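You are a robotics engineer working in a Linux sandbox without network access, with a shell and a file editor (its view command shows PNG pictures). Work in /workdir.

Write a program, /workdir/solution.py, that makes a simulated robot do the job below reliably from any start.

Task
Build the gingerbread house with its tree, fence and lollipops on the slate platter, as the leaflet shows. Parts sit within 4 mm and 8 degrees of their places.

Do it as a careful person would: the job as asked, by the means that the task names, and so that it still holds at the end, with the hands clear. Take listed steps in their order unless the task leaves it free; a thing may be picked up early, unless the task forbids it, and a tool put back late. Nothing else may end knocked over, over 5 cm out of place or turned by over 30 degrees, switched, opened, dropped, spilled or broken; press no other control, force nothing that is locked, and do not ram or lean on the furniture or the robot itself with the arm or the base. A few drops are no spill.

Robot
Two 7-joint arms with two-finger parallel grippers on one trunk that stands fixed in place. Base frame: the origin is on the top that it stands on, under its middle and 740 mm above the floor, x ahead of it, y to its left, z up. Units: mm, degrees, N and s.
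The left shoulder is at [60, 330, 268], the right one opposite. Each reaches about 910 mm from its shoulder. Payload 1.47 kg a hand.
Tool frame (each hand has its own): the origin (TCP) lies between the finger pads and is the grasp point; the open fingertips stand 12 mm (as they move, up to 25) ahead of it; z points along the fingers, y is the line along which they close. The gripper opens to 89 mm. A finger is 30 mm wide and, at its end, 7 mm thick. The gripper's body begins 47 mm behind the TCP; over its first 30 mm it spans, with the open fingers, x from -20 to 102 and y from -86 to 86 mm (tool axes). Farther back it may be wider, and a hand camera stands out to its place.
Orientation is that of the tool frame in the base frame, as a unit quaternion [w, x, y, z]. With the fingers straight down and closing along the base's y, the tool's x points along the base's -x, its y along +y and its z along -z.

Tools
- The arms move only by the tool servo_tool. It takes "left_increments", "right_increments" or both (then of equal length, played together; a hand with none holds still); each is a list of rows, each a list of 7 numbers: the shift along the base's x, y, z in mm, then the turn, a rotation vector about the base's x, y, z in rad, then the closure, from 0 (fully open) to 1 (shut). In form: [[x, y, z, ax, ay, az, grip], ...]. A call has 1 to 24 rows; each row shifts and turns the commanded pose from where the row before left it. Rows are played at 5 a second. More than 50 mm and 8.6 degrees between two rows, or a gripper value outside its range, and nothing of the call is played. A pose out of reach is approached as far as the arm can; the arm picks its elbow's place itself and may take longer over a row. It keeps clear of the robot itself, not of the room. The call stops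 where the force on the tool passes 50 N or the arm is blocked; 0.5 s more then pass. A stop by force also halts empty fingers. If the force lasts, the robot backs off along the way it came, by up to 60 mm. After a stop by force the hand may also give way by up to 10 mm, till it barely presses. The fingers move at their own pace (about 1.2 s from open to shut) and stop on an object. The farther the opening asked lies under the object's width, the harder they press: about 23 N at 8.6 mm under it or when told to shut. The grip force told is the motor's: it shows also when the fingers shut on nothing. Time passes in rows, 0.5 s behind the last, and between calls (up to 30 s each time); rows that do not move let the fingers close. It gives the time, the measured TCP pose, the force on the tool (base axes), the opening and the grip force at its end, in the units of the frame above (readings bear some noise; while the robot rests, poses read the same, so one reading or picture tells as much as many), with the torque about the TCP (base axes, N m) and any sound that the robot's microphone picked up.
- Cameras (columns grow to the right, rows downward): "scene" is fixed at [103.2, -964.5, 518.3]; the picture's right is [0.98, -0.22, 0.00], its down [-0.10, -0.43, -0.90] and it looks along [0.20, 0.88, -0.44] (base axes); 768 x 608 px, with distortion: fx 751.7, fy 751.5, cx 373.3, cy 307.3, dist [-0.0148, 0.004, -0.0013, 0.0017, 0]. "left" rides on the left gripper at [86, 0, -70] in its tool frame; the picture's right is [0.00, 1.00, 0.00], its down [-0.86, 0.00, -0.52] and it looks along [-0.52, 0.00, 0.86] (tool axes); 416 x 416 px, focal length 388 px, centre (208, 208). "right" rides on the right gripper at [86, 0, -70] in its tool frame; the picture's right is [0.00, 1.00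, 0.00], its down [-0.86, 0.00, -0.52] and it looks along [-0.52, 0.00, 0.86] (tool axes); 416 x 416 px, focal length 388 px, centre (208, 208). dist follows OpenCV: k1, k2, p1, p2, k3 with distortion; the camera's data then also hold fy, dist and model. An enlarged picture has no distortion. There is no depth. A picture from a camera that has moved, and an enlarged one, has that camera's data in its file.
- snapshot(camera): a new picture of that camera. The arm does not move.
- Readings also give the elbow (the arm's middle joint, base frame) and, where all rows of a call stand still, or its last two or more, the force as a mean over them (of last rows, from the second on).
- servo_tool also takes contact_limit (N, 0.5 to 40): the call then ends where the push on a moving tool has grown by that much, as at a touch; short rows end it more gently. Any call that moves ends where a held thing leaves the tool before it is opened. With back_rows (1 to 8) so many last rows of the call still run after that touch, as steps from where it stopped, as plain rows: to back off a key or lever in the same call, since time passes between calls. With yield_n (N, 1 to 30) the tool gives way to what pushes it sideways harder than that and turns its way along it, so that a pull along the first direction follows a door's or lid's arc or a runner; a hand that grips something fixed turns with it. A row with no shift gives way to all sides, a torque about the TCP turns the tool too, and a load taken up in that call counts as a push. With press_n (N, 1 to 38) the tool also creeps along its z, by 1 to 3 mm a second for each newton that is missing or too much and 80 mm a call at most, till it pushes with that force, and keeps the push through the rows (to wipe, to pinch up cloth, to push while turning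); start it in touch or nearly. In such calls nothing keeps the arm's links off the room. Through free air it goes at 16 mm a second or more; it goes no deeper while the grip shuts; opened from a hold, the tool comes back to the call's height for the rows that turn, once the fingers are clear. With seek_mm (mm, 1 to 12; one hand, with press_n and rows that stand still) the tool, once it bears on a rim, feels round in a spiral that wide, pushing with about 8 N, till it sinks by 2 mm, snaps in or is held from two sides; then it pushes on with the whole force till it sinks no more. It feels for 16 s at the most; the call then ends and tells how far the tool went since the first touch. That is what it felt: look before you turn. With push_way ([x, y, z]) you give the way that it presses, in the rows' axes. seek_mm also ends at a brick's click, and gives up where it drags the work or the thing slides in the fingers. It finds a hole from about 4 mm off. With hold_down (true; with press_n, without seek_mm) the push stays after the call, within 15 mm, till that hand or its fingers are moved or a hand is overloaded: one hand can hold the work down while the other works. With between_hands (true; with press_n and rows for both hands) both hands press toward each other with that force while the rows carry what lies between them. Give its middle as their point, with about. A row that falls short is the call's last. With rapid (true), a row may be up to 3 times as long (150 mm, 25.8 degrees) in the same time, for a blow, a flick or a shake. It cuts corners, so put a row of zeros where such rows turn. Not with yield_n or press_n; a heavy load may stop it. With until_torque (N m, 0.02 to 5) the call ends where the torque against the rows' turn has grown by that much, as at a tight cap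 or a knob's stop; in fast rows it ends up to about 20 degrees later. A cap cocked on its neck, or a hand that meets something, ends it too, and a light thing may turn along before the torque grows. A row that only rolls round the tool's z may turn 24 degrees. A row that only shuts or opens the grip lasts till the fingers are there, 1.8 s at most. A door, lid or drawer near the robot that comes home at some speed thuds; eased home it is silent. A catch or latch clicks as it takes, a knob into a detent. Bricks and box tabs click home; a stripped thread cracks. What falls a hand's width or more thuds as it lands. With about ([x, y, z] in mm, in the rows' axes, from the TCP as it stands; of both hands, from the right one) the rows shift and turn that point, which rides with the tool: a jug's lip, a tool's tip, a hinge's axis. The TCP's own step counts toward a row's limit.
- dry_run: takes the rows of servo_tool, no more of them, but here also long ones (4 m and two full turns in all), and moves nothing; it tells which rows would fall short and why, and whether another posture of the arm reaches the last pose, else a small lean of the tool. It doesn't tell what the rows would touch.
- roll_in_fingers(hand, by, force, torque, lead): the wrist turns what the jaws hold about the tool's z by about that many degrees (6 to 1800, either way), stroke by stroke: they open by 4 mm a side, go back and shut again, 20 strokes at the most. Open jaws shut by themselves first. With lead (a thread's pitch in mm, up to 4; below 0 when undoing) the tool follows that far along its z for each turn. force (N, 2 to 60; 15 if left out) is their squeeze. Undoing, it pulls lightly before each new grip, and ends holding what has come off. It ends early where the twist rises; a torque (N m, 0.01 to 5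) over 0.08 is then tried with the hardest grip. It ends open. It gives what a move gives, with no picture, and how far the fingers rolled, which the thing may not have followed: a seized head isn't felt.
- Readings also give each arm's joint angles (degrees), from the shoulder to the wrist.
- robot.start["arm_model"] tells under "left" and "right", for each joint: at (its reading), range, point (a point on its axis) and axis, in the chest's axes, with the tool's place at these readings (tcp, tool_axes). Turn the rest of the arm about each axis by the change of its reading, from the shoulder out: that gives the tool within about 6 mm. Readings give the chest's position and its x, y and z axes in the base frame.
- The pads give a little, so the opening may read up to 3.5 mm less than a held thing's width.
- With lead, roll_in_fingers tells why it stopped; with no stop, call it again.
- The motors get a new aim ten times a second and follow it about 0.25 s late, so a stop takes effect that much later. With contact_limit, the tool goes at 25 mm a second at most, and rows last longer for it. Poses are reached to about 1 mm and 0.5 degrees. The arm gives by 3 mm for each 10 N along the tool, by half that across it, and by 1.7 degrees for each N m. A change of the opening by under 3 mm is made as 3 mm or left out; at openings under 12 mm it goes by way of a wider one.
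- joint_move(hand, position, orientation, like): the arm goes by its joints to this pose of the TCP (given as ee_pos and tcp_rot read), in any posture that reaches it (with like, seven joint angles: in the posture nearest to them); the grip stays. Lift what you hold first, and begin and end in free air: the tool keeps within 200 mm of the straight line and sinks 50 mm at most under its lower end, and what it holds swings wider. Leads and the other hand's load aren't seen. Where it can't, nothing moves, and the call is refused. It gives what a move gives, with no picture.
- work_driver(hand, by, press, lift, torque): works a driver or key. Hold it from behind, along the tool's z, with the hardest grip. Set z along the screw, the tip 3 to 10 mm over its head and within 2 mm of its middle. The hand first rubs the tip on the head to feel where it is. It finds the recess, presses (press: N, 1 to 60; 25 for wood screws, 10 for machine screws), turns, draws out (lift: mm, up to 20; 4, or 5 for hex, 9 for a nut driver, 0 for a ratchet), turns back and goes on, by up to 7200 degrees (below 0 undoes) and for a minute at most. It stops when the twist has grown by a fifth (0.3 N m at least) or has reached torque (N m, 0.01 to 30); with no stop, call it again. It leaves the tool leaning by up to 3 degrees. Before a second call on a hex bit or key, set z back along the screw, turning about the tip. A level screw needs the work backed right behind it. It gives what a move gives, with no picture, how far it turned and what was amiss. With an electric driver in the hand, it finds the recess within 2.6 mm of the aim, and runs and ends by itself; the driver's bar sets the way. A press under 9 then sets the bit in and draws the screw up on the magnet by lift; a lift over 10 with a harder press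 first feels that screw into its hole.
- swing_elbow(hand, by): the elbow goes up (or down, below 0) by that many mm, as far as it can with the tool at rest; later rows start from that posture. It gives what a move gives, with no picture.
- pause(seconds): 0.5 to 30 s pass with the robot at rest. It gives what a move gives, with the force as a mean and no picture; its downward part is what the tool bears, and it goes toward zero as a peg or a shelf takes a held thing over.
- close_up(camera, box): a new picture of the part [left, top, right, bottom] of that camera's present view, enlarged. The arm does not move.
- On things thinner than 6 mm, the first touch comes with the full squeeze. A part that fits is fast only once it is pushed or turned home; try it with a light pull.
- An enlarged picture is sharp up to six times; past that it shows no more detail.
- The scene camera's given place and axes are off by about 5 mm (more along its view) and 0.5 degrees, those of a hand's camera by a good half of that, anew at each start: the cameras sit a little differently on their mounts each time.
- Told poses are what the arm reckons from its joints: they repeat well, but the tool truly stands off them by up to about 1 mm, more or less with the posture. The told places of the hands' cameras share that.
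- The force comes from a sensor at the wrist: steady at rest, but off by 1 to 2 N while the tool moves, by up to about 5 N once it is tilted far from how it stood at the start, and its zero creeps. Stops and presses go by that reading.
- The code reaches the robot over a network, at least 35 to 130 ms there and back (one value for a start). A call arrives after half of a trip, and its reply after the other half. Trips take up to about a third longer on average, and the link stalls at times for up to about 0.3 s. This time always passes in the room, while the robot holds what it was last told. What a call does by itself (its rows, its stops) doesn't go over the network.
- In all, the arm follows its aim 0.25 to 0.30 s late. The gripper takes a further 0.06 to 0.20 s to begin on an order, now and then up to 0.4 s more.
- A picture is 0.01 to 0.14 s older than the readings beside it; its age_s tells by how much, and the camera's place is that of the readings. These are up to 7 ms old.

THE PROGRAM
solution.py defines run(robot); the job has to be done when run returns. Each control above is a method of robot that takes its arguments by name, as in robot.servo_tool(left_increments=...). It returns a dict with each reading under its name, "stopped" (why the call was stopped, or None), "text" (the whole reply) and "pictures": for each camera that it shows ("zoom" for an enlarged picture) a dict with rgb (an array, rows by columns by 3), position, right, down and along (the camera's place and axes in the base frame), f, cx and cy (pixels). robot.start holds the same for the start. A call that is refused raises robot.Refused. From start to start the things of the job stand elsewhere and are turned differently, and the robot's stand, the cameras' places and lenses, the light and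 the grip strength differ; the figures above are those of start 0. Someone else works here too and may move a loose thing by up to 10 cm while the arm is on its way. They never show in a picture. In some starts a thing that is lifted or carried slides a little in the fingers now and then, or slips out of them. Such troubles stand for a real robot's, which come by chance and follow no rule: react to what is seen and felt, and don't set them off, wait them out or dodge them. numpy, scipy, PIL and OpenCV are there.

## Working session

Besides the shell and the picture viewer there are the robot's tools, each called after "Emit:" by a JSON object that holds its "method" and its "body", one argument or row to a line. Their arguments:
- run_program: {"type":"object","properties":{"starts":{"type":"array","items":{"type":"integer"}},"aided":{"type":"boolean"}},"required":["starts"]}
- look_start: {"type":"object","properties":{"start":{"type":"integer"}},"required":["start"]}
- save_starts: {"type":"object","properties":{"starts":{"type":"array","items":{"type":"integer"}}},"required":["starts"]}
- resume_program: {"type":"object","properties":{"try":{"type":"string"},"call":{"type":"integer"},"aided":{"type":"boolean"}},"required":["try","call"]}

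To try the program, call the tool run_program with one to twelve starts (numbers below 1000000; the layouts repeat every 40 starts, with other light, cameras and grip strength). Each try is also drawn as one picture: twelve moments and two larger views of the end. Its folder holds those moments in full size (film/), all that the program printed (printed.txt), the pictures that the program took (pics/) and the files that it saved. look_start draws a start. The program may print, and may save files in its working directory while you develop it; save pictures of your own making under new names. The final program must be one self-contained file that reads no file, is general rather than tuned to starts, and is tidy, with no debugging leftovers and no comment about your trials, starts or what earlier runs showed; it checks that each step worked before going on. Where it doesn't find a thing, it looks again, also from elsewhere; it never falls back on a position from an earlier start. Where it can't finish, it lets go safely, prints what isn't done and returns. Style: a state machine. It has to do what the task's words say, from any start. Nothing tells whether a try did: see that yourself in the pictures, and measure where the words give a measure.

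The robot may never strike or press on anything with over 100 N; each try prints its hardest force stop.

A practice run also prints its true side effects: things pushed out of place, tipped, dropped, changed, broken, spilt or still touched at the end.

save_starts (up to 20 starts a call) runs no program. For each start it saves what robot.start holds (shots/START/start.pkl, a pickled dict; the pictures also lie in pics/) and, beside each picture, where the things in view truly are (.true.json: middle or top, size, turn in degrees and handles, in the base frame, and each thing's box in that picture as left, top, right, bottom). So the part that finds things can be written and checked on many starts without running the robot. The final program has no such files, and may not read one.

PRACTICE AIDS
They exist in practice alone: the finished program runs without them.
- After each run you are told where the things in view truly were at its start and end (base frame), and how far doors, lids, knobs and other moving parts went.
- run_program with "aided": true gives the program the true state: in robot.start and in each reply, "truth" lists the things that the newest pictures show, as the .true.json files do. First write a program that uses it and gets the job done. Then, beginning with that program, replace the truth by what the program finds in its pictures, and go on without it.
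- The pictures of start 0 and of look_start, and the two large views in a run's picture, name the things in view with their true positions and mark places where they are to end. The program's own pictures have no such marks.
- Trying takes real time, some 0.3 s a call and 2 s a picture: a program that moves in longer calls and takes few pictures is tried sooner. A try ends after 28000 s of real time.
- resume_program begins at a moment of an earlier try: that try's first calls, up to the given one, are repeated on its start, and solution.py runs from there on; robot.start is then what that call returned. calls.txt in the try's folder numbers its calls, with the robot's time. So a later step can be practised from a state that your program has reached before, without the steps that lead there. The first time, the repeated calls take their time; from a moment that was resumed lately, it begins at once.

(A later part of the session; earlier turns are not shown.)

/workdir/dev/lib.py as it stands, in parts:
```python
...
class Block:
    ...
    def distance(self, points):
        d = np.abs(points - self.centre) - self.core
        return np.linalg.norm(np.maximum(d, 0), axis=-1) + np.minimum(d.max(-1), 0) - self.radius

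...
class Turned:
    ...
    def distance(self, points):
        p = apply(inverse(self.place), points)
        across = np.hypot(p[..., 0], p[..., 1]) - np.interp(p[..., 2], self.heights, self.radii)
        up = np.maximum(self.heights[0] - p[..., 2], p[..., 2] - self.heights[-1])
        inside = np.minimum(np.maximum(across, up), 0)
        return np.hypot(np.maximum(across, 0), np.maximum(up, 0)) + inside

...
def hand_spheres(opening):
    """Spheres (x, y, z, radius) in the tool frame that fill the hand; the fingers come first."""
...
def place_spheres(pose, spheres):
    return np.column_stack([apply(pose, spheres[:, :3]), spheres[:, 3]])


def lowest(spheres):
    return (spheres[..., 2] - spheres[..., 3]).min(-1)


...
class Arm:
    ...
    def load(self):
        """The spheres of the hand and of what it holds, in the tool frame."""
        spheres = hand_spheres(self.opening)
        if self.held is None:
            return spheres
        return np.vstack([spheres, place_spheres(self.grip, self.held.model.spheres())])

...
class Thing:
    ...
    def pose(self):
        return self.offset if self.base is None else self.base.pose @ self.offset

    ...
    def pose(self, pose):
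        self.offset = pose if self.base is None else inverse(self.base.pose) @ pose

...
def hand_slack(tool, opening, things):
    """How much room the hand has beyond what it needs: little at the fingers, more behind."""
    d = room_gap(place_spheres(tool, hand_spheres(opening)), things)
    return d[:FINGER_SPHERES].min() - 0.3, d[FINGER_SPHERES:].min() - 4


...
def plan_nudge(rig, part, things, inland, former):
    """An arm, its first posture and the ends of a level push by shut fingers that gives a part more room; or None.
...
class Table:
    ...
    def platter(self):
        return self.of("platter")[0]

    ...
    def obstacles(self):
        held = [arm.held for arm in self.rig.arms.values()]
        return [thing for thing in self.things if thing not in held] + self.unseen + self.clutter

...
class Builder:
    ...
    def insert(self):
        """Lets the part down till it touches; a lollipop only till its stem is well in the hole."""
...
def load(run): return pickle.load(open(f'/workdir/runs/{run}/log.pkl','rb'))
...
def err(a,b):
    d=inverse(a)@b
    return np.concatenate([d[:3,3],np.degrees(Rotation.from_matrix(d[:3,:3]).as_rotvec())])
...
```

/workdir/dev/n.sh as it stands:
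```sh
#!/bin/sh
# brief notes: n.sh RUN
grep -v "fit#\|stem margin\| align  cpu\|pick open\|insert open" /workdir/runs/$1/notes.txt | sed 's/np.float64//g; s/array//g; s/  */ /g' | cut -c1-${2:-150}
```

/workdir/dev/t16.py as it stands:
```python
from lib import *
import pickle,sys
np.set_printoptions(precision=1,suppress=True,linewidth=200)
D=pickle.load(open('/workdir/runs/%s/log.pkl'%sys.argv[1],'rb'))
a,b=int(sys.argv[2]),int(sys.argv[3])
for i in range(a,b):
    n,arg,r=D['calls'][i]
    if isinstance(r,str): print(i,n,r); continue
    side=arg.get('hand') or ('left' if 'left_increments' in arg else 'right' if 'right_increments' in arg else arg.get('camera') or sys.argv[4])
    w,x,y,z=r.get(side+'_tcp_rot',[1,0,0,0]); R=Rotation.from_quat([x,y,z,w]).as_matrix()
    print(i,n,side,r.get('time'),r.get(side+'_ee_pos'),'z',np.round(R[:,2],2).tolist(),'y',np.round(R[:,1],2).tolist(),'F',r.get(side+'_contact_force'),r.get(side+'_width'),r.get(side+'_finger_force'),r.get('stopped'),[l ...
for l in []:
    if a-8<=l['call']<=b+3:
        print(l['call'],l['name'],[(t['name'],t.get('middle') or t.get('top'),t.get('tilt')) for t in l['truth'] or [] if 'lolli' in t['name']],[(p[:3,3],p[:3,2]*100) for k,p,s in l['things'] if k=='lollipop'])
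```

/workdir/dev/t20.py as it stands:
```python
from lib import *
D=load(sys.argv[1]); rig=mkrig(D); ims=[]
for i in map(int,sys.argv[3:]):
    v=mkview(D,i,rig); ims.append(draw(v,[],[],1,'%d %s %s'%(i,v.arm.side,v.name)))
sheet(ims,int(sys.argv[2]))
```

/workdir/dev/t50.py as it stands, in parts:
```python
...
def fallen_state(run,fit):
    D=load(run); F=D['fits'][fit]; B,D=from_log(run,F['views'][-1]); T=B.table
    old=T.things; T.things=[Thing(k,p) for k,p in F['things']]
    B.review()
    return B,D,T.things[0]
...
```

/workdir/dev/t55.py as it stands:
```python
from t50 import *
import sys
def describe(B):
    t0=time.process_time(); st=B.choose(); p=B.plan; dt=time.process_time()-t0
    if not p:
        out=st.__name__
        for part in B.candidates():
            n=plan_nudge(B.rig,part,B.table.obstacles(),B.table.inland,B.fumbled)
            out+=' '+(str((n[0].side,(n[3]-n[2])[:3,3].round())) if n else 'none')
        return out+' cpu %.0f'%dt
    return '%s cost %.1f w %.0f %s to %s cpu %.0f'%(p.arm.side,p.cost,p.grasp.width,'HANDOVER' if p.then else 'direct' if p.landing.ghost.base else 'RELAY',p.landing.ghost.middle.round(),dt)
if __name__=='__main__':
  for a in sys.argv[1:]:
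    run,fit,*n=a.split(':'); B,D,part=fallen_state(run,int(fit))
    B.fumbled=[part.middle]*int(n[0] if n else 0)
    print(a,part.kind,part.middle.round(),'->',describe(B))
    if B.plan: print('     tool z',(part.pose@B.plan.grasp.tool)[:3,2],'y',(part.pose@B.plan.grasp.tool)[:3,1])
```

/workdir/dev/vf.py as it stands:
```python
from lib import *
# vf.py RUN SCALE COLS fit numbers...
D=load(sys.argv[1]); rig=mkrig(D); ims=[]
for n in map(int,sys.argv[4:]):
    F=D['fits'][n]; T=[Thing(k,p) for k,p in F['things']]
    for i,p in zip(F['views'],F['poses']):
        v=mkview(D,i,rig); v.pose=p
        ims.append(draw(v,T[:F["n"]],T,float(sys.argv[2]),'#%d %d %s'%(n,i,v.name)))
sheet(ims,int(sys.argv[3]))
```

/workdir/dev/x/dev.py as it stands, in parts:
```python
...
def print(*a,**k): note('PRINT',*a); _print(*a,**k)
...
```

```bash
cd /workdir/dev; python3 - <<'E'
from lib import *
D=load('046_start21')
for i,(n,a,r) in enumerate(D['calls']):
    if not isinstance(r,str) and r.get('stopped') and ('force on the tool changed' not in r['stopped']) and 'left the tool' not in r['stopped']: print(i,n,r['stopped'][:200])
    if not isinstance(r,str) and max(np.linalg.norm(r.get(s+'_contact_force',0)) for s in('left','right'))>9: print(i,n,r.get('left_contact_force'),r.get('right_contact_force'),str(r.get('stopped'))[:100])
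E
grep -n -i "force\|50 N" ../runs/046_start21/calls.txt | head -5; python3 t16.py 046_start24 111 141 right | grep -v "pause\|snapshot\|dry_run\|close_up" | cut -c1-170; python3 t20.py 046_start24 4 31 32 33 34
```

```text
632 servo_tool stopped in row 18 (right hand): the force on the tool passed its limit at 50 N (the readings are from after the stop); the commanded pose is now the measured one
112 servo_tool right 259.8 [298.2, 93.6, 93.7] z [-0.01, 0.01, -1.0] y [0.06, -1.0, -0.01] F [0.0, -0.1, -0.5] 5.9 4.7 None []
113 servo_tool right 265.3 [324.4, 14.2, 124.2] z [-0.01, 0.01, -1.0] y [0.98, 0.18, -0.01] F [0.0, -0.1, -0.4] 5.9 4.4 None []
114 servo_tool right 270.3 [416.2, -38.5, 103.2] z [-0.0, -0.0, -1.0] y [-0.03, 1.0, -0.0] F [0.2, -0.1, -0.4] 5.9 4.5 None []
117 joint_move left 275.3 [386.8, 127.3, 193.7] z [0.09, -0.47, -0.88] y [0.98, 0.17, 0.0] F [0.5, 0.2, 1.1] 14.0 0.0 None []
120 servo_tool right 278.6 [415.3, -37.6, 88.9] z [-0.0, -0.01, -1.0] y [-0.04, 1.0, -0.01] F [0.8, 0.0, 1.8] 5.9 4.8 None []
125 servo_tool right 283.0 [414.0, -36.5, 87.9] z [0.05, -0.0, -1.0] y [-0.03, 1.0, -0.0] F [0.4, -0.4, 1.5] 5.9 4.3 None []
130 servo_tool right 287.6 [411.9, -37.7, 87.4] z [0.1, -0.0, -0.99] y [-0.04, 1.0, -0.0] F [1.0, -0.1, 2.2] 5.9 4.5 None []
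135 servo_tool right 292.0 [411.7, -37.5, 86.5] z [0.16, 0.01, -0.99] y [-0.04, 1.0, -0.0] F [-0.1, -0.5, 2.4] 5.9 4.7 None []
140 servo_tool right 296.5 [409.7, -38.1, 86.3] z [0.22, 0.01, -0.98] y [-0.04, 1.0, 0.0] F [1.0, -0.2, 1.9] 5.9 4.2 None []
```

View /workdir/dev/m1.png

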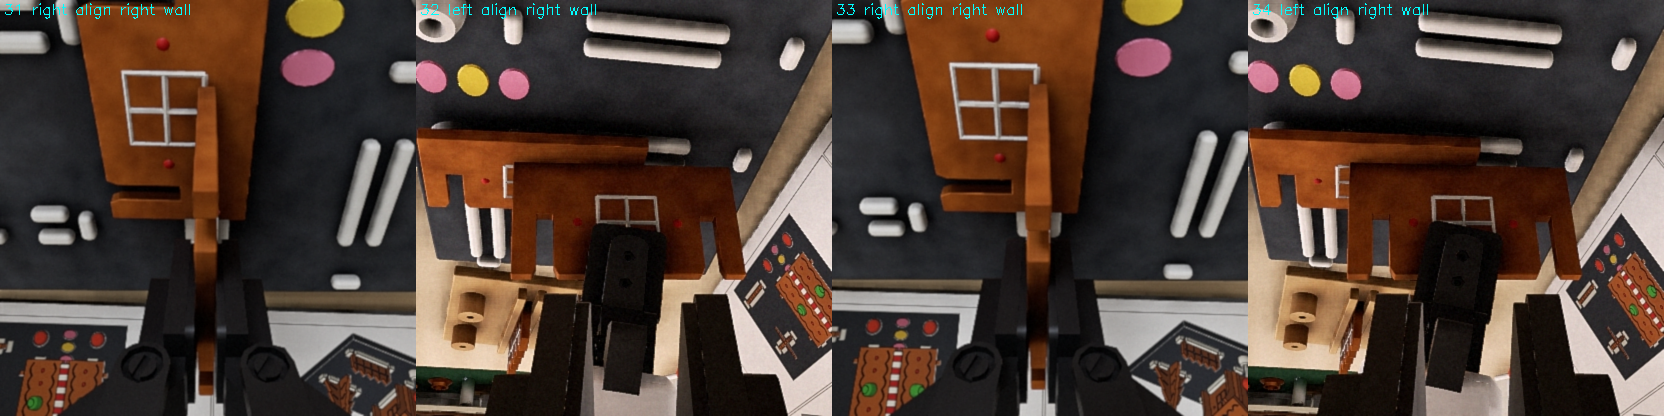

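```bash
cd /workdir/dev; sh n.sh 046_start21 170 | awk '$1>=600 && $1<=666'; python3 t16.py 046_start21 626 636 right | grep -v "pause\|snapshot\|dry_run\|close_up" | cut -c1-200; echo; sh n.sh 046_start23 170 | awk '/== fence/{f=1} f' | head -48
```

```text
 609 1119 INJECTED DROP at [ 299.7 -449. 51.9] fall 34
 610 1120 PRINT fence: the part has left the fingers
 628 1153 fallen#92 fence (([ 311.8, -450.2, 10.9]), ([-0.5, -0.1, 0.9]), ([0.9, 0.1, 0.5])) cpu 3
 628 1153 TRUTH off 156 fence biscuit [410.0, -570.0, 26.0] tilt 0
 634 1178 PRINT fence: the part had to be nudged
 647 1200 fallen#96 fence (([ 311.9, -450.1, 11.3]), ([-0.5, -0.1, 0.9]), ([0.9, 0.1, 0.5])) cpu 3
 652 1223 PRINT fence: the part had to be nudged
 666 1250 fallen#101 fence (([ 241.1, -498.8, 3. ]), ([-0., -0., 1.]), ([1. , 0.1, 0. ])) cpu 2
 666 1250 TRUTH off 86 fence biscuit [312.0, -451.0, 11.0] tilt 62
 666 1250 choose cpu 9
 666 1250 == fence right cost 3.5 width 70 HANDOVER
628 servo_tool right 1162.4 [228.7, -408.1, 264.0] z [-0.05, 0.03, -1.0] y [0.5, 0.87, -0.0] F [0.5, -1.2, -0.1] 0.0 22.4 None []
629 joint_move right 1166.5 [152.0, -384.0, 109.5] z [-0.05, 0.64, -0.77] y [-0.95, -0.26, -0.16] F [-0.1, -1.3, 0.2] 0.0 22.7 None []
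630 joint_move right 1169.5 [314.3, -406.4, 122.0] z [0.07, 0.05, -1.0] y [0.99, -0.08, 0.07] F [0.2, -1.5, 0.0] 0.0 23.1 None []
631 joint_move right 1170.7 [304.3, -392.9, 96.3] z [0.0, -0.0, -1.0] y [0.99, 0.13, -0.0] F [0.2, -1.4, 0.1] 0.0 22.7 None []
632 servo_tool right 1175.1 [304.7, -393.1, 28.7] z [0.0, 0.01, -1.0] y [0.99, 0.12, 0.0] F [0.8, -1.4, -0.1] 2.3 1.3 stopped in row 18 (right hand): the force on the tool passed its limit at 50 N (th
633 servo_tool right 1178.3 [304.1, -392.7, 169.0] z [0.0, 0.01, -1.0] y [0.99, 0.12, 0.0] F [0.1, -1.4, -0.4] 0.0 0.0 None []
634 joint_move right 1180.8 [299.9, -520.6, 399.9] z [0.0, 0.0, -1.0] y [-0.17, -0.99, -0.0] F [0.2, -1.3, 0.0] 0.0 0.1 None []
635 joint_move right 1185.5 [348.6, -450.9, 335.6] z [-0.51, -0.0, -0.86] y [-0.0, 1.0, 0.0] F [0.1, -1.5, -0.1] 0.0 0.0 None []

 464 811 == fence right cost 0.6 width 6 
 476 832 INJECTED DROP at [ 249.4 -481.2 36.9] fall 20
 477 833 PRINT fence: the part has left the fingers
 493 864 fallen#66 fence (([ 244.5, -481.2, 17.3]), ([-1., 0., 0.]), ([0., 0., 1.])) cpu 2
 493 864 TRUTH off 137 fence biscuit [370.0, -536.0, 26.0] tilt 0
 493 864 == fence right cost 1.7 width 6 
 503 881 low carry n 10 fall mean 35 max 42 astray 95
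 520 900 PRINT fence: the part did not go home
 530 916 TRUTH off 15 fence biscuit [327.0, -375.0, 42.0] tilt 0
 530 916 TRUTH off 27 fence biscuit [328.0, -375.0, 30.0] tilt 0
 534 929 low carry n 22 fall mean 56 max 110 astray 451
 536 931 REFUSED joint_move it found no way there; nothing moved
 538 934 REFUSED joint_move it found no way there; nothing moved
 540 936 REFUSED joint_move it found no way there; nothing moved
 542 938 REFUSED joint_move it found no way there; nothing moved
 542 938 PRINT fence: no free way for the right arm
 553 955 TRUTH off 411 fence biscuit [327.0, -375.0, 42.0] tilt 0
 553 955 TRUTH off 419 fence biscuit [328.0, -375.0, 30.0] tilt 0
 553 955 TRUTH off 401 fence biscuit [327.0, -376.0, 59.0] tilt 0
 557 966 low carry n 16 fall mean 118 max 143 astray 21
 560 971 REFUSED joint_move it found no way there; nothing moved
 561 971 REFUSED joint_move it found no way there; nothing moved
 562 971 REFUSED joint_move it found no way there; nothing moved
 563 971 REFUSED joint_move it found no way there; nothing moved
 563 971 hand_over open 6.0 squeeze 4.5 cpu 1
 563 971 PRINT fence: no free way for the left arm
 576 989 TRUTH off 405 fence biscuit [327.0, -376.0, 59.0] tilt 0
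 576 989 TRUTH off 251 fence biscuit [365.0, -73.0, 314.0] tilt 83
 580 999 low carry n 9 fall mean 105 max 113 astray 4
 583 1002 REFUSED joint_move it found no way there; nothing moved
 594 1018 hand_over open 6.0 squeeze 4.4 cpu 1
 598 1032 low carry n 24 fall mean 110 max 146 astray 12
 611 1052 PRINT fence: the part or the platter is not seen as expected
 627 1082 TRUTH off 8 fence biscuit [327.0, -377.0, 50.0] tilt 174
 627 1082 TRUTH off 9 fence biscuit [326.0, -377.0, 49.0] tilt 174
 631 1090 low carry n 5 fall mean 40 max 42 astray 29
 641 1103 PRINT fence: the part has turned in the fingers
 654 1125 TRUTH off 11 fence biscuit [326.0, -377.0, 49.0] tilt 174
 654 1125 TRUTH off 10 fence biscuit [328.0, -378.0, 50.0] tilt 175
 660 1145 low carry n 32 fall mean 93 max 160 astray 41
 671 1161 hand_over open 6.0 squeeze 4.5 cpu 0
 676 1175 low carry n 19 fall mean 52 max 98 astray 16
 702 1204 PRINT fence: the part did not go home
 714 1230 TRUTH off 24 fence biscuit [328.0, -375.0, 34.0] tilt 2
 714 1230 TRUTH off 28 fence biscuit [328.0, -375.0, 30.0] tilt 1
 719 1247 low carry n 20 fall mean 55 max 97 astray 14
 731 1265 hand_over open 6.0 squeeze 4.2 cpu 1
 737 1281 low carry n 26 fall mean 69 max 157 astray 4
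```

```bash
cd /workdir/dev; cat > t59.py <<'E'
from t55 import *
B,D,part=fallen_state('046_start21',92); T=B.table
n=plan_nudge(B.rig,part,T.obstacles(),T.inland,[]); print(n[2][:3,3],n[3][:3,3],hand_slack(n[2],0,T.obstacles()))
h=place_spheres(n[2],hand_spheres(0)); print(sorted((round((t.distance(h[:,:3])-h[:,3]).min(),1),t.kind) for t in T.obstacles())[:3],lowest(h))
print(T.platter.pose[:3,3]); print(D['calls'][632][2]['text'][:900])
E
python3 t59.py; sed -n '/^def tip_reach/,/^def hand/p' src/03_arm.py; python3 - <<'E'
import sys; sys.path.insert(0,'/workdir/dev')
from lib import *
D=load('046_start21'); print([(i,l['call']) for i,l in enumerate(D['log']) if 615<l['call']<650])
E
```

```text
[ 304.67 -392.6    26.17] [ 311.44 -447.19   26.17] (np.float64(1.5804476981381341), np.float64(21.259887341471504))
[(np.float64(2.6), 'platter'), (np.float64(3.1), 'lollipop'), (np.float64(8.0), 'fence')] 1.8804476981381342
[ 393.74 -307.25    0.05]
time: 1175.1
left_ee_pos: [360.3, 379.7, 399.7]
left_tcp_rot: [0.001, 0.996, -0.088, 0.001]
left_contact_force: [-0.2, 0.4, -0.1]
left_ft_torque: [-0.07, -0.03, 0.0]
left_width: 14.0
left_finger_force: 0.2
left_joint angles: [-7.7, -31.5, -1.2, 117.5, -0.5, 94.0, -18.8]
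left_elbow: [-47.1, 317.0, 544.9]
right_ee_pos: [304.7, -393.1, 28.7]
right_tcp_rot: [-0.001, 0.664, 0.748, 0.003]
right_contact_force: [0.8, -1.4, -0.1]
right_ft_torque: [0.21, 0.11, 0.02]
right_width: 2.3
right_finger_force: 1.3
right_joint angles: [-17.6, -14.6, 3.8, 172.8, 3.7, 21.7, -114.0]
right_elbow: [39.1, -319.8, 565.0]
right joints allow a turn about the tool's z of: [240.0, -110.0]
chest position: [-0.1, -0.1, 268.1]
chest axes: [[1.0, 0.0, 0.0], [0.0, 1.0, 0.0], [0.0, 0.0, 1.0]]
stops so far: 1, the hardest at 50 N
stopped in row 18 (right hand): the force on the tool passed its limit at 50 N (the readings ar
def tip_reach(opening):
    """How far the fingertips stand ahead of the TCP."""
    return np.sqrt(55.0 ** 2 - (opening / 2 - 8.5) ** 2) - 30.05


def hand_spheres(opening):
[(137, 617), (138, 620), (139, 625), (140, 628), (141, 638), (142, 641), (143, 644), (144, 647)]
```

```bash
cd /workdir/dev; awk '$1>=493 && $1<=535' ../runs/046_start23/notes.txt | sed 's/array//g; s/  */ /g' | cut -c1-170;  python3 t16.py 046_start23 496 522 right | grep -v "pause\|snapshot\|dry_run\|close_up" | cut -c1-170; python3 vf.py 046_start23 1.3 4 68 69 70
```

```text
 493 864 fit#63 [113, 114, 115, 116] P m0.92/1246 [1. 0.7] 
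 493 864 fit#64 [113, 114, 115, 116] wall ra m0.81/29 [-0.1 0.3 0. ] [-0. 0. -0.] 
 493 864 fit#65 [113, 114, 115, 116] garden m0.75/663 [-1.2 0.2 -0. ] [-0. 0. -0.2] 
 493 864 fallen#66 fence (([ 244.5, -481.2, 17.3]), ([-1., 0., 0.]), ([0., 0., 1.])) cpu 2
 493 864 TRUTH off 137 fence biscuit [370.0, -536.0, 26.0] tilt 0
 493 864 == fence right cost 1.7 width 6 
 497 871 fit#67 [117] fence m0.95/151 [0. 0.2 0. ] [ 0. -0.9 -0.2] 
 500 877 pick open 6.0 squeeze 4.1 cpu 0
 503 881 low carry n 10 fall mean 35 max 42 astray 95
 510 890 fit#68 [118, 119] P m0.94/478 [-0.7 -1.2] | fence m0.78/101 [ 0.7 -0.1 -0.1] [-0.2 -0.4 -0.3] 
 515 894 fit#69 [120, 121] P m0.90/408 [ 0. -0.1] | fence m0.80/107 [0.4 0.1 0.2] [ 0.4 -0.2 0.2] 
 520 900 fit#70 [122, 123] P m0.86/343 [ 0. -0.] | fence m0.71/90 [ 0.6 -0.6 4.5] [ 0.2 -178. -2.3] 
 520 900 insert open 6.0 squeeze 3.9 misfit 1.4 178.1 cpu 0
 520 900 PRINT fence: the part did not go home
 530 916 fit#71 [124, 125] P m0.84/651 [-0.3 1.1] 
 530 916 fit#72 [124, 125] wall ra m0.00/0 [0. 0. 0.] [0. 0. 0.] 
 530 916 fit#73 [124, 125] garden m0.81/214 [-1.7 -0.8 -0. ] [0. 0. 0.1] 
 530 916 TRUTH off 15 fence biscuit [327.0, -375.0, 42.0] tilt 0
 530 916 TRUTH off 27 fence biscuit [328.0, -375.0, 30.0] tilt 0
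 534 929 low carry n 22 fall mean 56 max 110 astray 451
497 servo_tool right 872.3 [243.1, -480.4, 92.3] z [0.01, 0.0, -1.0] y [-1.0, 0.03, -0.01] F [-0.1, 0.0, 0.3] 17.9 0.0 None []
498 servo_tool right 875.7 [244.6, -480.1, 37.6] z [0.01, -0.0, -1.0] y [-1.0, 0.04, -0.01] F [0.0, 0.0, 0.6] 17.9 0.1 None []
499 servo_tool right 876.9 [244.7, -480.2, 37.6] z [0.01, -0.0, -1.0] y [-1.0, 0.04, -0.01] F [0.1, -0.1, 0.9] 6.0 4.1 None []
500 servo_tool right 878.2 [244.5, -480.0, 67.4] z [0.01, -0.01, -1.0] y [-1.0, 0.04, -0.01] F [0.2, -0.1, 0.4] 6.0 4.5 None []
502 servo_tool right 881.2 [329.0, -375.0, 77.5] z [0.0, -0.0, -1.0] y [-1.0, -0.04, -0.0] F [1.0, 0.1, 1.1] 6.0 3.6 None []
503 joint_move right 882.8 [328.2, -374.4, 77.3] z [0.0, 0.0, -1.0] y [-1.0, -0.03, -0.0] F [0.4, 0.0, 0.4] 6.0 4.3 None []
506 joint_move left 886.6 [538.9, 171.4, 289.9] z [0.51, 0.4, -0.76] y [-0.84, 0.44, -0.32] F [0.0, -0.2, -0.7] 14.0 0.1 None []
507 joint_move left 888.2 [232.9, -211.1, 152.3] z [0.32, -0.54, -0.78] y [0.86, 0.5, 0.0] F [0.0, 0.0, -0.7] 14.0 0.0 None []
510 servo_tool right 891.4 [327.3, -373.8, 62.2] z [0.0, -0.01, -1.0] y [-1.0, -0.03, -0.0] F [0.0, -0.3, 0.1] 6.0 4.1 None []
515 servo_tool right 897.4 [327.8, -374.3, 52.4] z [-0.0, -0.01, -1.0] y [-1.0, -0.03, 0.0] F [0.3, 0.2, 0.6] 6.0 3.9 stopped in row 10 (right hand): the force on the too
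520 servo_tool right 902.1 [327.8, -374.0, 82.4] z [-0.0, -0.01, -1.0] y [-1.0, -0.03, 0.0] F [0.0, -0.2, 0.1] 6.0 3.5 None []
521 joint_move left 904.6 [538.9, 172.0, 288.8] z [0.51, 0.4, -0.76] y [-0.83, 0.45, -0.32] F [-0.5, -0.1, -0.7] 14.0 0.0 None []
```

View /workdir/dev/m1.png

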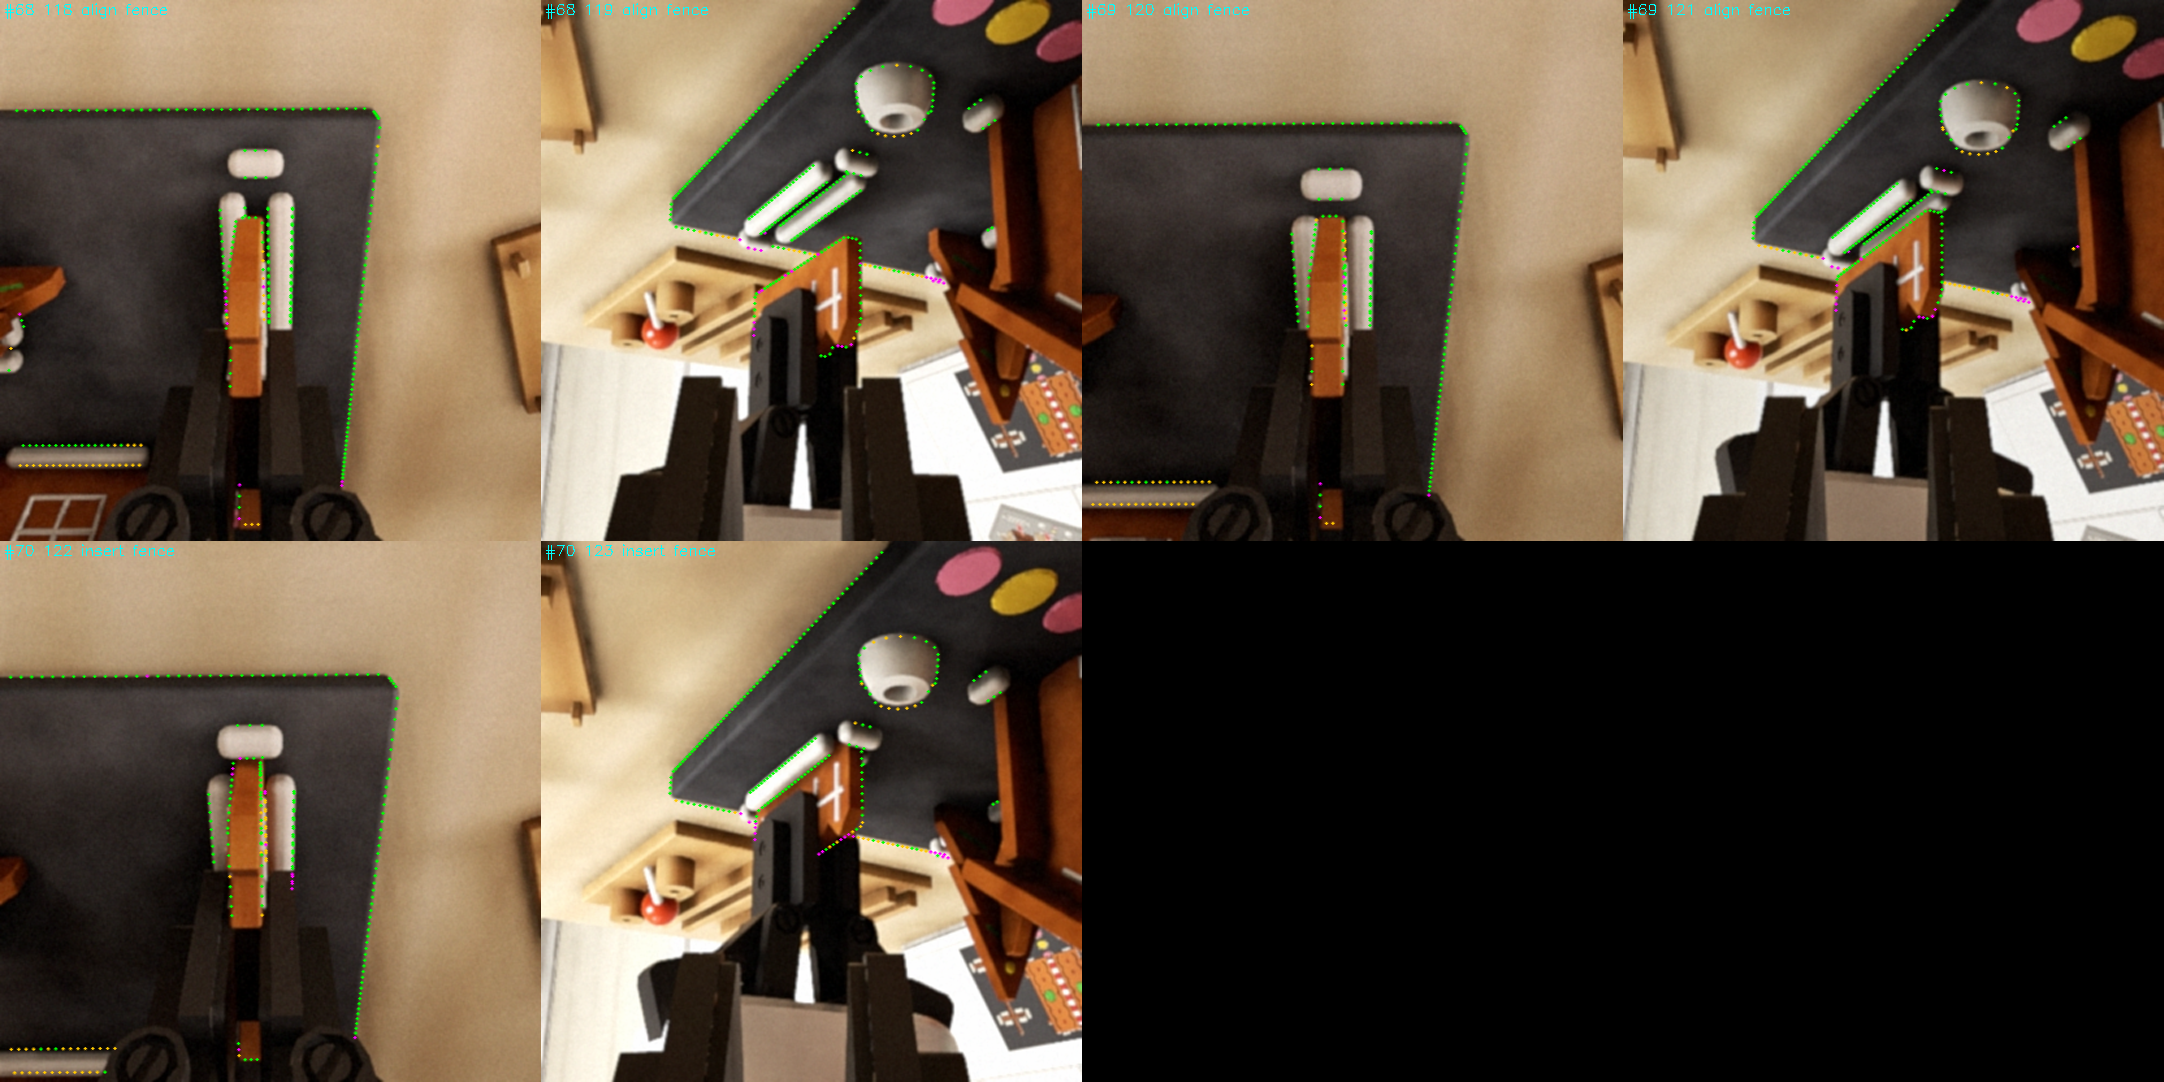

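```bash
cd /workdir/dev; sed -n '/^class Doubt/,$p' src/07_fit.py; sed -n '/^def find_fallen/,$p' src/08_find.py
```

```text
class Doubt:
    """How far a pose may be off, along and about axes through a centre (by default its origin).

    With colours, only the edges of these colours are to settle it.
    """

    def __init__(self, shifts, turns, axes=np.eye(3), centre=None, colours=None):
        self.axes, self.centre, self.colours = axes, centre, colours
        self.spread = np.concatenate([np.broadcast_to(shifts, 3), np.radians(np.broadcast_to(turns, 3))])

    def effect(self, points, normals, centre):
        return np.hstack([normals @ self.axes, np.cross(points - centre, normals) @ self.axes])


RESTING = Doubt((8, 8, 0.2), (0.1, 0.1, 6))
FREE = Doubt(8, 12)
ARM_PLAY = Doubt(0.6, 0.1)
NO_PLAY = Doubt(0.01, 0.01)
MOUNT_PLAY = Doubt(2.5, 0.35)
GOOD_MATCH = 0.5
SURE_MATCH = 0.7


class Fit:
    """Moves the doubted things till their outlines meet the edges in the views.

    match: for each, the share of its open outline that met an edge; seen: that outline's point count.
    With calibrate, the cameras' mounts are corrected too.
    """

    def __init__(self, views, doubts, things, reach=6.0, play=ARM_PLAY, calibrate=False):
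        self.views, self.doubts, self.play = views, doubts, play
        self.things = [*doubts, *(t for t in things if t not in doubts)]
        self.mounts = {view.arm: view.arm.correction for view in views}
        self.anchors = {thing: (thing.pose, thing.pose[:3, 3] if doubt.centre is None else doubt.centre)
                        for thing, doubt in doubts.items()}
        unknowns = {**doubts, **dict.fromkeys(views, play),
                    **dict.fromkeys(self.mounts, MOUNT_PLAY if calibrate else NO_PLAY)}
        self.slots = {key: slice(6 * i, 6 * i + 6) for i, key in enumerate(unknowns)}
        self.prior = np.concatenate([doubt.spread for doubt in unknowns.values()]) ** -2.0
        self.change = np.zeros(len(self.prior))
        self.update()
        for span in (reach, reach, 0.6 * reach, 0.4 * reach, 1.5, 1.5):
            self.improve(max(span, 1.5))
        for view in views:
            if calibrate:
                view.arm.correction, view.arm.calibrated = self.mount(view.arm), True
            view.pose = view.told @ view.arm.correction

    def mount(self, arm):
        return self.mounts[arm] @ displaced(np.eye(4), np.zeros(3), np.eye(3), self.change[self.slots[arm]])

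    def update(self):
        for thing, (pose, centre) in self.anchors.items():
            thing.pose = displaced(pose, centre, self.doubts[thing].axes, self.change[self.slots[thing]])
        for view in self.views:
            pose = view.told @ self.mount(view.arm)
            view.pose = displaced(pose, pose[:3, 3], np.eye(3), self.change[self.slots[view]])

    def improve(self, reach):
        """One round: finds the edges near the outlines and solves for the changes, robustly."""
        found = [(np.zeros((0, len(self.prior))), *np.zeros((4, 0)))]
        for view, (number, thing) in itertools.product(self.views, enumerate(self.doubts)):
            for colour in self.doubts[thing].colours or thing.model.edges:
                points, normals = open_outline(view, thing, colour, self.things)
                if len(points):
                    offsets, sureness, pixel = edge_offsets(view, colour, points, normals, reach)
                    eye, effect = view.pose[:3, 3], np.zeros((len(points), len(self.prior)))
                    effect[:, self.slots[thing]] = self.doubts[thing].effect(points, normals, self.anchors[thing][1])
                    effect[:, self.slots[view]] = -self.play.effect(points, normals, eye)
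                    effect[:, self.slots[view.arm]] = -Doubt(1, 1, view.pose[:3, :3]).effect(points, normals, eye)
                    found.append((effect, offsets, sureness, np.full(len(points), 0.35 + 0.4 * pixel),
                                  np.full(len(points), number)))
        effect, offsets, sureness, noise, owner = map(np.concatenate, zip(*found))
        step = np.zeros(len(self.prior))
        for tolerance in np.array([1.0, 0.5, 0.3, 0.2]) * reach:
            misses = (offsets - effect @ step) / np.maximum(noise, tolerance)
            weighted = effect.T * (sureness / (1 + misses ** 2) ** 2 / (2 * noise) ** 2)
            information = weighted @ effect + np.diag(self.prior)
            step = np.linalg.solve(information, weighted @ offsets - self.prior * self.change)
        self.change += step
        self.update()
        met = (sureness > 0.2) & (np.abs(offsets - effect @ step) < 1.5 * noise)
        self.seen = {thing: int((owner == i).sum()) for i, thing in enumerate(self.doubts)}
        self.match = {thing: met[owner == i].sum() / (self.seen[thing] + 3) for i, thing in enumerate(self.doubts)}
        self.poses = {thing: thing.pose for thing in self.doubts}


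def best_fit(views, doubts, things, part, guesses):
    """Fits the doubted things with the part as it is thought to be, turned over, or as guessed; the best fit stays."""
    def merit(fit):
        return (fit.match[part] - 0.3) * fit.seen[part]

    before, best = {thing: thing.pose for thing in doubts}, None
    likely = [part.pose @ flip for flip in look_alikes(part.kind)]
    for count, guess in enumerate(likely + guesses, 1):
        for thing, pose in {**before, part: guess}.items():
            thing.pose = pose
        fit = Fit(views, doubts, things)
        if best is None or merit(fit) > merit(best) + 3 + 0.15 * abs(merit(best)):
            best = fit
        if best.match[part] > SURE_MATCH and count >= len(likely):
            break
    for thing, pose in best.poses.items():
        thing.pose = pose
    return best


def stem_signs(view, points, across):
    """How much the view looks like a lollipop's stem at points: plain, with an edge on either flank."""
    _, red, yellow = shades(view.colours(points), view.arm.cast)
    flanks = []
    for side in (-1, 1):
        inner, outer = (shades(view.colours(points + side * out * across)) for out in (1.75, 2.75))
        flanks.append(ramp(np.linalg.norm((inner - outer).T * (1, 2, 2), axis=-1).T, 0.1, 0.5))
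    return ramp(np.abs(red) + np.abs(yellow), 1.15, 0.85) * np.minimum(*flanks) - 0.15


def aim_stem(views, lollipop, ways, things, trust=0.0):
    """Turns a lollipop about its ball till its stem lies the likeliest of the ways.

    Tells how many mm more of the stem the views show that way than any clearly different way.
    The way that it lay before is credited with trust mm.
    """
    ball, others = lollipop.pose[:3, 3], [thing for thing in things if thing is not lollipop]
    stems = ball + ways[:, None] * np.arange(BALL_RADIUS + 2, STEM_LENGTH - 1)[:, None]
    stem = -lollipop.pose[:3, 2]
    shown = trust * ramp(angle_between(ways, stem), 9, 3)
    for view in views:
        eye = view.pose[:3, 3]
        across = np.cross(ways, unit(eye - ball))
        screens = np.vstack([view.robot, (*ball, BALL_RADIUS)])
        clear = ~hidden(eye, stems.reshape(-1, 3), others + view.fingers, screens).reshape(len(ways), -1)
        signs = clear * view.frames(view.project(stems)) * stem_signs(view, stems, unit(across)[:, None])
        shown += np.linalg.norm(across, axis=1) * signs.sum(1)
    alike = angle_between(ways, ways[np.argmax(shown)]) < 8
    best = unit((alike * np.exp(shown - shown.max())) @ ways)
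    lollipop.pose = frame(turn(np.cross(stem, best), angle_between(stem, best))[:3, :3] @ lollipop.pose[:3, :3], ball)
    return shown.max() - shown[~alike].max(initial=0)


def fit_held(views, arm, doubts, things, trust=0.0):
    """Fits what a hand holds, which may have slid and swung between the pads. Tells whether that is sure."""
    part, pads = arm.held, arm.pads()
    axes, centre = pads[:3, :3], pads[:3, 3]
    slips = [shift(z=7), shift(-7), shift(7)]
    if part.kind == "lollipop":
        doubt = Doubt((3, 1, 4), 0.01, axes, colours=["candy"])
    else:
        doubt = Doubt((3, 1, 4), (2, 5, 3), axes, centre)
        swings = [turn(Y, side * swing) for swing in (10, 20, 32, 45, 60) for side in (-1, 1)]
        slips = swings[:2] + slips + swings[2:]
    fit = best_fit(views, {**doubts, part: doubt}, things, part, [pads @ slip @ inverse(pads) @ part.pose for slip in slips])
    if min(fit.match.values()) < GOOD_MATCH or part.kind != "lollipop":
        return min(fit.match.values()) >= GOOD_MATCH
    ways = [axes @ turn(Y, swing)[:3, :3] @ unit(side * Y - arm.grip[:3, 2])
            for swing in range(-45, 46) for side in np.linspace(-0.06, 0.06, 7)]
    return aim_stem(views, part, np.array(ways), things, trust) > 6
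def find_fallen(views, kind, known, region):
    """A part in whatever pose it came to rest in within a region, or None."""
    stains = Stains(views, kind, known)
    seeds = stains.seeds(region, 130)
    if not len(seeds):
        return None
    best, most = None, GOOD_MATCH
    flips = look_alikes(kind)
    for pose in (pose @ flip for pose in breed_poses(stains, MODELS[kind], seeds, 10 // len(flips)) for flip in flips):
        part = Thing(kind, pose)
        if kind == "lollipop":
            ways = unit(np.random.default_rng(0).normal(size=(3000, 3)))
            aim_stem(views, part, ways[pose[2, 3] + STEM_LENGTH * ways[:, 2] > -4], known)
        for reach in (6.0, 3.0):
            fit = Fit(views, {part: Doubt(4, 6, centre=part.middle)}, known, reach)
        if fit.match[part] > most and fit.seen[part] > 60 and lowest(place_spheres(part.pose, part.model.spheres())) > -3:
            best, most = part, fit.match[part]
    if best is not None:
        lay_flat(views, best, known)
    return best
```

```bash
cd /workdir/dev; sh n.sh 046_start25 170 | grep -v "low carry\|TRUTH off\|cpu [0-9]*$" | awk '/== fence/{f=1} f' | head -40; grep -h "fit#" ../runs/04[346]_*/notes.txt | grep -E "[ -]1[67][0-9]\.[0-9]*[] ]" | grep -v "^.*P m[^|]*$" | sed 's/  */ /g' | grep -E "\[[^]]*[ -]1[67][0-9]\.[0-9]* [^]]*\] *(misfit.*)?$" | cut -c1-150 | head -30
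```

```text
 775 1502 == fence right cost 0.6 width 6 
 786 1522 INJECTED DROP at [ 257.2 -128.9 58.2] fall 41
 787 1523 PRINT fence: the part has left the fingers
 803 1554 == fence left cost 1.5 width 6 
 837 1611 == left lollipop right cost 5.2 width 19 
 850 1638 INJECTED DROP at [196.4 -43.3 57.2] fall 41
 851 1639 PRINT left lollipop: the part has left the fingers
 869 1674 == left lollipop left cost 2.4 width 19 
 897 1735 PRINT left lollipop: the part or the platter is not seen as expected
 946 1815 PRINT left lollipop: the part or the platter is not seen as expected
 981 1876 PRINT left lollipop: the part or the platter is not seen as expected
1015 1942 PRINT left lollipop: the part or the platter is not seen as expected
1051 2004 PRINT left lollipop: the part or the platter is not seen as expected
1077 2058 == fence left cost 7.6 width 6 HANDOVER
1087 2084 PRINT fence: the part has left the fingers
1104 2114 == fence left cost 0.3 width 6 
1138 2168 == left lollipop right cost 3.4 width 19 
1191 2249 == right lollipop right cost 3.8 width 19 RELAY
1204 2289 INJECTED DROP at [ 371.2 -324.9 47.4] fall 41
1205 2291 PRINT right lollipop: the part has left the fingers
1222 2316 == right lollipop right cost 4.6 width 19 RELAY
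1237 2366 == right lollipop right cost 1.8 width 19 
1247 2383 STOPPED servo_tool stopped in row 19 (right hand): the held thing left the tool; the commanded pose is now the measured one
1247 2383 PRINT right lollipop: the part has left the fingers
1266 2420 PRINT pointed tree: no part is in sight and in reach
1281 2459 PRINT pointed tree: no part is in sight and in reach
1299 2490 == right lollipop right cost 5.6 width 19 
1323 2537 PRINT right lollipop: the part or the platter is not seen as expected
1353 2594 PRINT right lollipop: the part or the platter is not seen as expected
1370 2627 STOPPED servo_tool stopped in row 19 (right hand): the held thing left the tool; the commanded pose is now the measured one
1370 2627 PRINT left lollipop: the part has left the fingers
1391 2661 == left lollipop right cost 1.9 width 19 
1424 2725 PRINT left lollipop: the part has left the fingers
1443 2760 == left lollipop right cost 4.4 width 19 RELAY
1459 2816 == left lollipop left cost 1.7 width 19 
1486 2867 PRINT left lollipop: the part or the platter is not seen as expected
1523 2932 PRINT left lollipop: the part or the platter is not seen as expected
1559 2994 PRINT left lollipop: the part or the platter is not seen as expected
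1589 3050 == fence right cost 9.1 width 6 HANDOVER
1599 3078 STOPPED servo_tool stopped in row 3 (right hand): the held thing left the tool; the commanded pose is now the measured one
 346 670 fit#46 [77, 78, 79, 80] fence m0.48/171 [ 1.8 -0.3 0.7] [-179.4 10.6 -10.5] 
 520 900 fit#70 [122, 123] P m0.86/343 [ 0. -0.] | fence m0.71/90 [ 0.6 -0.6 4.5] [ 0.2 -178. -2.3] 
 606 1042 fit#83 [135, 136, 137] P m0.84/566 [0.2 1.5] | fence m0.46/171 [-1.1 -0.1 7.7] [ -0.2 -174.8 -0.6] 
 611 1052 fit#84 [135, 136, 137, 138] P m0.88/870 [0.4 1.3] | fence m0.38/234 [-0.9 -0.6 6.9] [ 0.6 -176.6 -0.5] 
 641 1103 fit#89 [143, 144, 145] P m0.89/639 [-0.2 0.1] | fence m0.69/153 [-1.5 0.4 8. ] [ -1.3 -174.9 0.2] 
 702 1204 fit#98 [159, 160] P m0.92/304 [-0.1 -0. ] | fence m0.78/94 [ 0.4 -0.1 2. ] [ 0.5 179.4 5.1] 
 742 1286 fit#104 [165, 166] P m0.75/314 [ 0.2 -0.1] | fence m0.74/86 [-2.6 -0.1 2.9] [ 0.3 -178.9 -1.2] 
1720 3300 fit#274 [363, 364] fence m0.79/265 [-1.4 0.7 0.7] [ -0.4 179.4 -0.4] 
```

```bash
cd /workdir/dev; awk '$1>=869 && $1<=946' ../runs/046_start25/notes.txt | sed 's/array//g; s/  */ /g' | cut -c1-150; python3 - <<'E'
from lib import *
D=load('046_start25')
for i,l in enumerate(D['log']):
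    if 873<=l['call']<=897: print(i,l['call'],l['name'],[(t['centre'],t['tilt']) for t in l['truth'] or [] if 'lolli' in t['name']],[(p[:3,3].round(1),p[:3,2].round(2)) for k,p,s in l['things'] if k=='lollipop'][-1:])
E
```

```text
 869 1674 fit#123 [182, 183, 184, 185] P m0.83/1427 [2.4 0.4] 
 869 1674 fit#124 [182, 183, 184, 185] wall ra m0.79/254 [-1.8 -1. -0. ] [-0. 0. 0.] 
 869 1674 fit#125 [182, 183, 184, 185] garden m0.87/128 [-0. -0.6 -0. ] [ 0. -0. 0.] 
 869 1674 fit#126 [182, 183, 184, 185] lollipo m0.83/370 [-0.7 -0.2 -0. ] [-0. -0. -1.4] 
 869 1674 fallen#127 lollipop (([188.1, -55.8, 6.6]), ([1. , 0.2, 0. ]), ([ 0.2, -1. , 0.2])) cpu 4
 869 1674 TRUTH off 13 orange lollipop [406.0, -366.0, 15.0] tilt 112
 869 1674 TRUTH off 81 orange lollipop [143.0, -123.0, 6.0] tilt 80
 869 1674 search cpu 9
 869 1674 == left lollipop left cost 2.4 width 19 
 877 1694 fit#128 [186] lollipo m0.74/82 [-2.1 -2.4 -0.1] [-0.1 -0. 1.3] 
 880 1700 pick open 18.4 squeeze 2.1 cpu 0
 885 1715 low carry n 36 fall mean 37 max 64 astray 1
 891 1724 fit#129 [187, 188] P m0.72/308 [ 1.3 -2.8] | lollipo m0.79/69 [0.2 2.9 0.5] [-0. 0. 0.] 
 891 1724 stem margin 1.7 turned 11.4
 894 1730 fit#130 [187, 188, 189] P m0.73/379 [ 1.3 -2. ] | lollipo m0.69/115 [0.7 2.2 0.5] [-0. 0. 0.] 
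 894 1730 stem margin 0.6 turned 11.1
 897 1735 fit#131 [187, 188, 189, 190] P m0.74/466 [ 1.2 -2. ] | lollipo m0.66/116 [0.5 2.1 0.5] [-0. 0. 0.] 
 897 1735 stem margin 2.6 turned 9.4
 897 1735 PRINT left lollipop: the part or the platter is not seen as expected
 910 1758 fit#132 [191, 192, 193] P m0.78/951 [-0.1 -0. ] 
 910 1758 fit#133 [191, 192, 193] wall ra m0.93/346 [ 2.1 1. -0.1] [-0. 0. 0.2] 
 910 1758 fit#134 [191, 192, 193] garden m0.69/42 [-0. 0.8 -0. ] [-0. 0. 0.1] 
 910 1758 TRUTH off 4 pointed tree biscuit [347.0, -119.0, 49.0] tilt 0
 910 1758 TRUTH off 13 orange lollipop [406.0, -366.0, 15.0] tilt 112
 910 1758 TRUTH off 148 orange lollipop [190.0, -56.0, 6.0] tilt 80
 910 1758 TRUTH off 31 orange lollipop [245.0, 46.0, 69.0] tilt 6
 913 1765 low carry n 7 fall mean 52 max 65 astray 1
 919 1774 fit#135 [194, 195] P m0.73/341 [ 1.3 -3.3] | lollipo m0.56/79 [1. 2.4 0.1] [-0. -0. -0.] 
 919 1774 stem margin 5.3 turned 6.8
 923 1782 fit#136 [194, 195, 196] P m0.74/422 [ 1.3 -3.2] | lollipo m0.44/103 [1.1 2.2 0.1] [-0. -0. -0.] 
 926 1787 fit#137 [194, 195, 196, 197] P m0.75/505 [ 1.3 -2.5] | lollipo m0.59/138 [0.4 1.8 0.5] [-0. 0. 0.] 
 926 1787 stem margin 7.4 turned 3.5
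 931 1793 fit#138 [198, 199] P m0.77/217 [ 1. -0.9] | lollipo m0.88/73 [0.4 1.6 0.1] [-0. 0. 0.] 
 931 1793 stem margin 0.4 turned 31.4
 934 1798 fit#139 [198, 199, 200] P m0.75/420 [ 0.4 -0.3] | lollipo m0.76/116 [0.2 0.9 0.1] [-0. 0. 0.] 
 934 1798 stem margin 7.9 turned 3.7
 939 1802 fit#140 [201, 202] P m0.74/326 [ 0.1 -1.2] | lollipo m0.63/80 [-0.9 1. 0.4] [-0. -0. -0.] 
 939 1802 stem margin 5.1 turned 25.8
 943 1810 fit#141 [201, 202, 203] P m0.73/422 [-0.1 -1. ] | lollipo m0.48/104 [-0.9 0.7 0.4] [-0. -0. -0.] 
 946 1815 fit#142 [201, 202, 203, 204] P m0.75/507 [-0. -0.2] | lollipo m0.53/142 [-0.3 0.2 0.1] [-0. -0. -0.] 
 946 1815 stem margin 2.7 turned 0.5
 946 1815 align cpu 14
 946 1815 PRINT left lollipop: the part or the platter is not seen as expected
186 877 approach left lollipop [([406.0, -366.0, 15.0], 112), ([190.0, -56.0, 6.0], 80)] [(array([191.4, -71.7,   9.5]), array([ 0.21, -0.96,  0.17]))]
187 887 align left lollipop [([406.0, -366.0, 15.0], 112), ([245.0, 45.0, 70.0], 5)] [(array([245.7,  44.3,  86.9]), array([-0.,  0.,  1.]))]
188 891 align left lollipop [([406.0, -366.0, 15.0], 112), ([245.0, 46.0, 69.0], 5)] [(array([245.7,  44.5,  86.9]), array([-0.,  0.,  1.]))]
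189 894 align left lollipop [([406.0, -366.0, 15.0], 112), ([245.0, 46.0, 69.0], 5)] [(array([245.7,  44.5,  86.9]), array([-0.,  0.,  1.]))]
190 897 align left lollipop [([406.0, -366.0, 15.0], 112), ([245.0, 46.0, 69.0], 6)] [(array([245.7,  44.6,  86.9]), array([-0.,  0.,  1.]))]
```

```bash
cd /workdir/dev; python3 vf.py 046_start25 1.1 4 131 137; python3 - <<'E'
from lib import *
np.set_printoptions(precision=1,suppress=True,linewidth=200)
for run in ('046_start25','046_start23','046_start14'):
    D=load(run); l=D['log'][30]
    print(run,{k:err(np.eye(4),v) for k,v in l['corr'].items()})
D=load('046_start25'); print(D['log'][188]['joints'])
E
grep "P m" ../runs/046_start25/notes.txt | head -60 | awk '{for(i=1;i<=NF;i++) if($i=="P") printf "%s ", $(i+1)}' | sed 's/m0//g; s/\/[0-9]*//g'
```

```text
046_start25 {'left': array([ 2.3,  0.4,  2.7,  0.1, -0.5,  0.1]), 'right': array([-1.8,  0.7,  1.1, -0.1, -0.2,  0.5])}
046_start23 {'left': array([ 1.6, -1.4, -2.1, -0. ,  0.2, -0.3]), 'right': array([ 5. , -0.3,  2.6,  0.2, -0.1,  0.2])}
046_start14 {'left': array([-0.3, -0.9,  7.5,  0.3, -0.1,  0.2]), 'right': array([ 0.9, -2.2, -8.5,  0.2, -0.1,  0. ])}
{'left': array([ 93.7,  11.7,  -9.3, 134.6, -40.1,  72.2, 150.1]), 'right': array([ 54.7,  38.3,  20.9,  76.4, -15.2,  96.3,  -3.2])}
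.86 .85 .88 .85 .85 .91 .69 .88 .89 .85 .91 .85 .86 .77 .82 .71 .80 .76 .82 .84 .75 .74 .70 .62 .50 .44 .51 .73 .86 .53 .63 .64 .59 .69 .83 .68 .76 .77 .74 .75 .82 .78 .75 .78 .92 .86 .65 .61 .53 .55 .71 .77 .64 .65 .71 .83 .72 .73 .74 .78 
```

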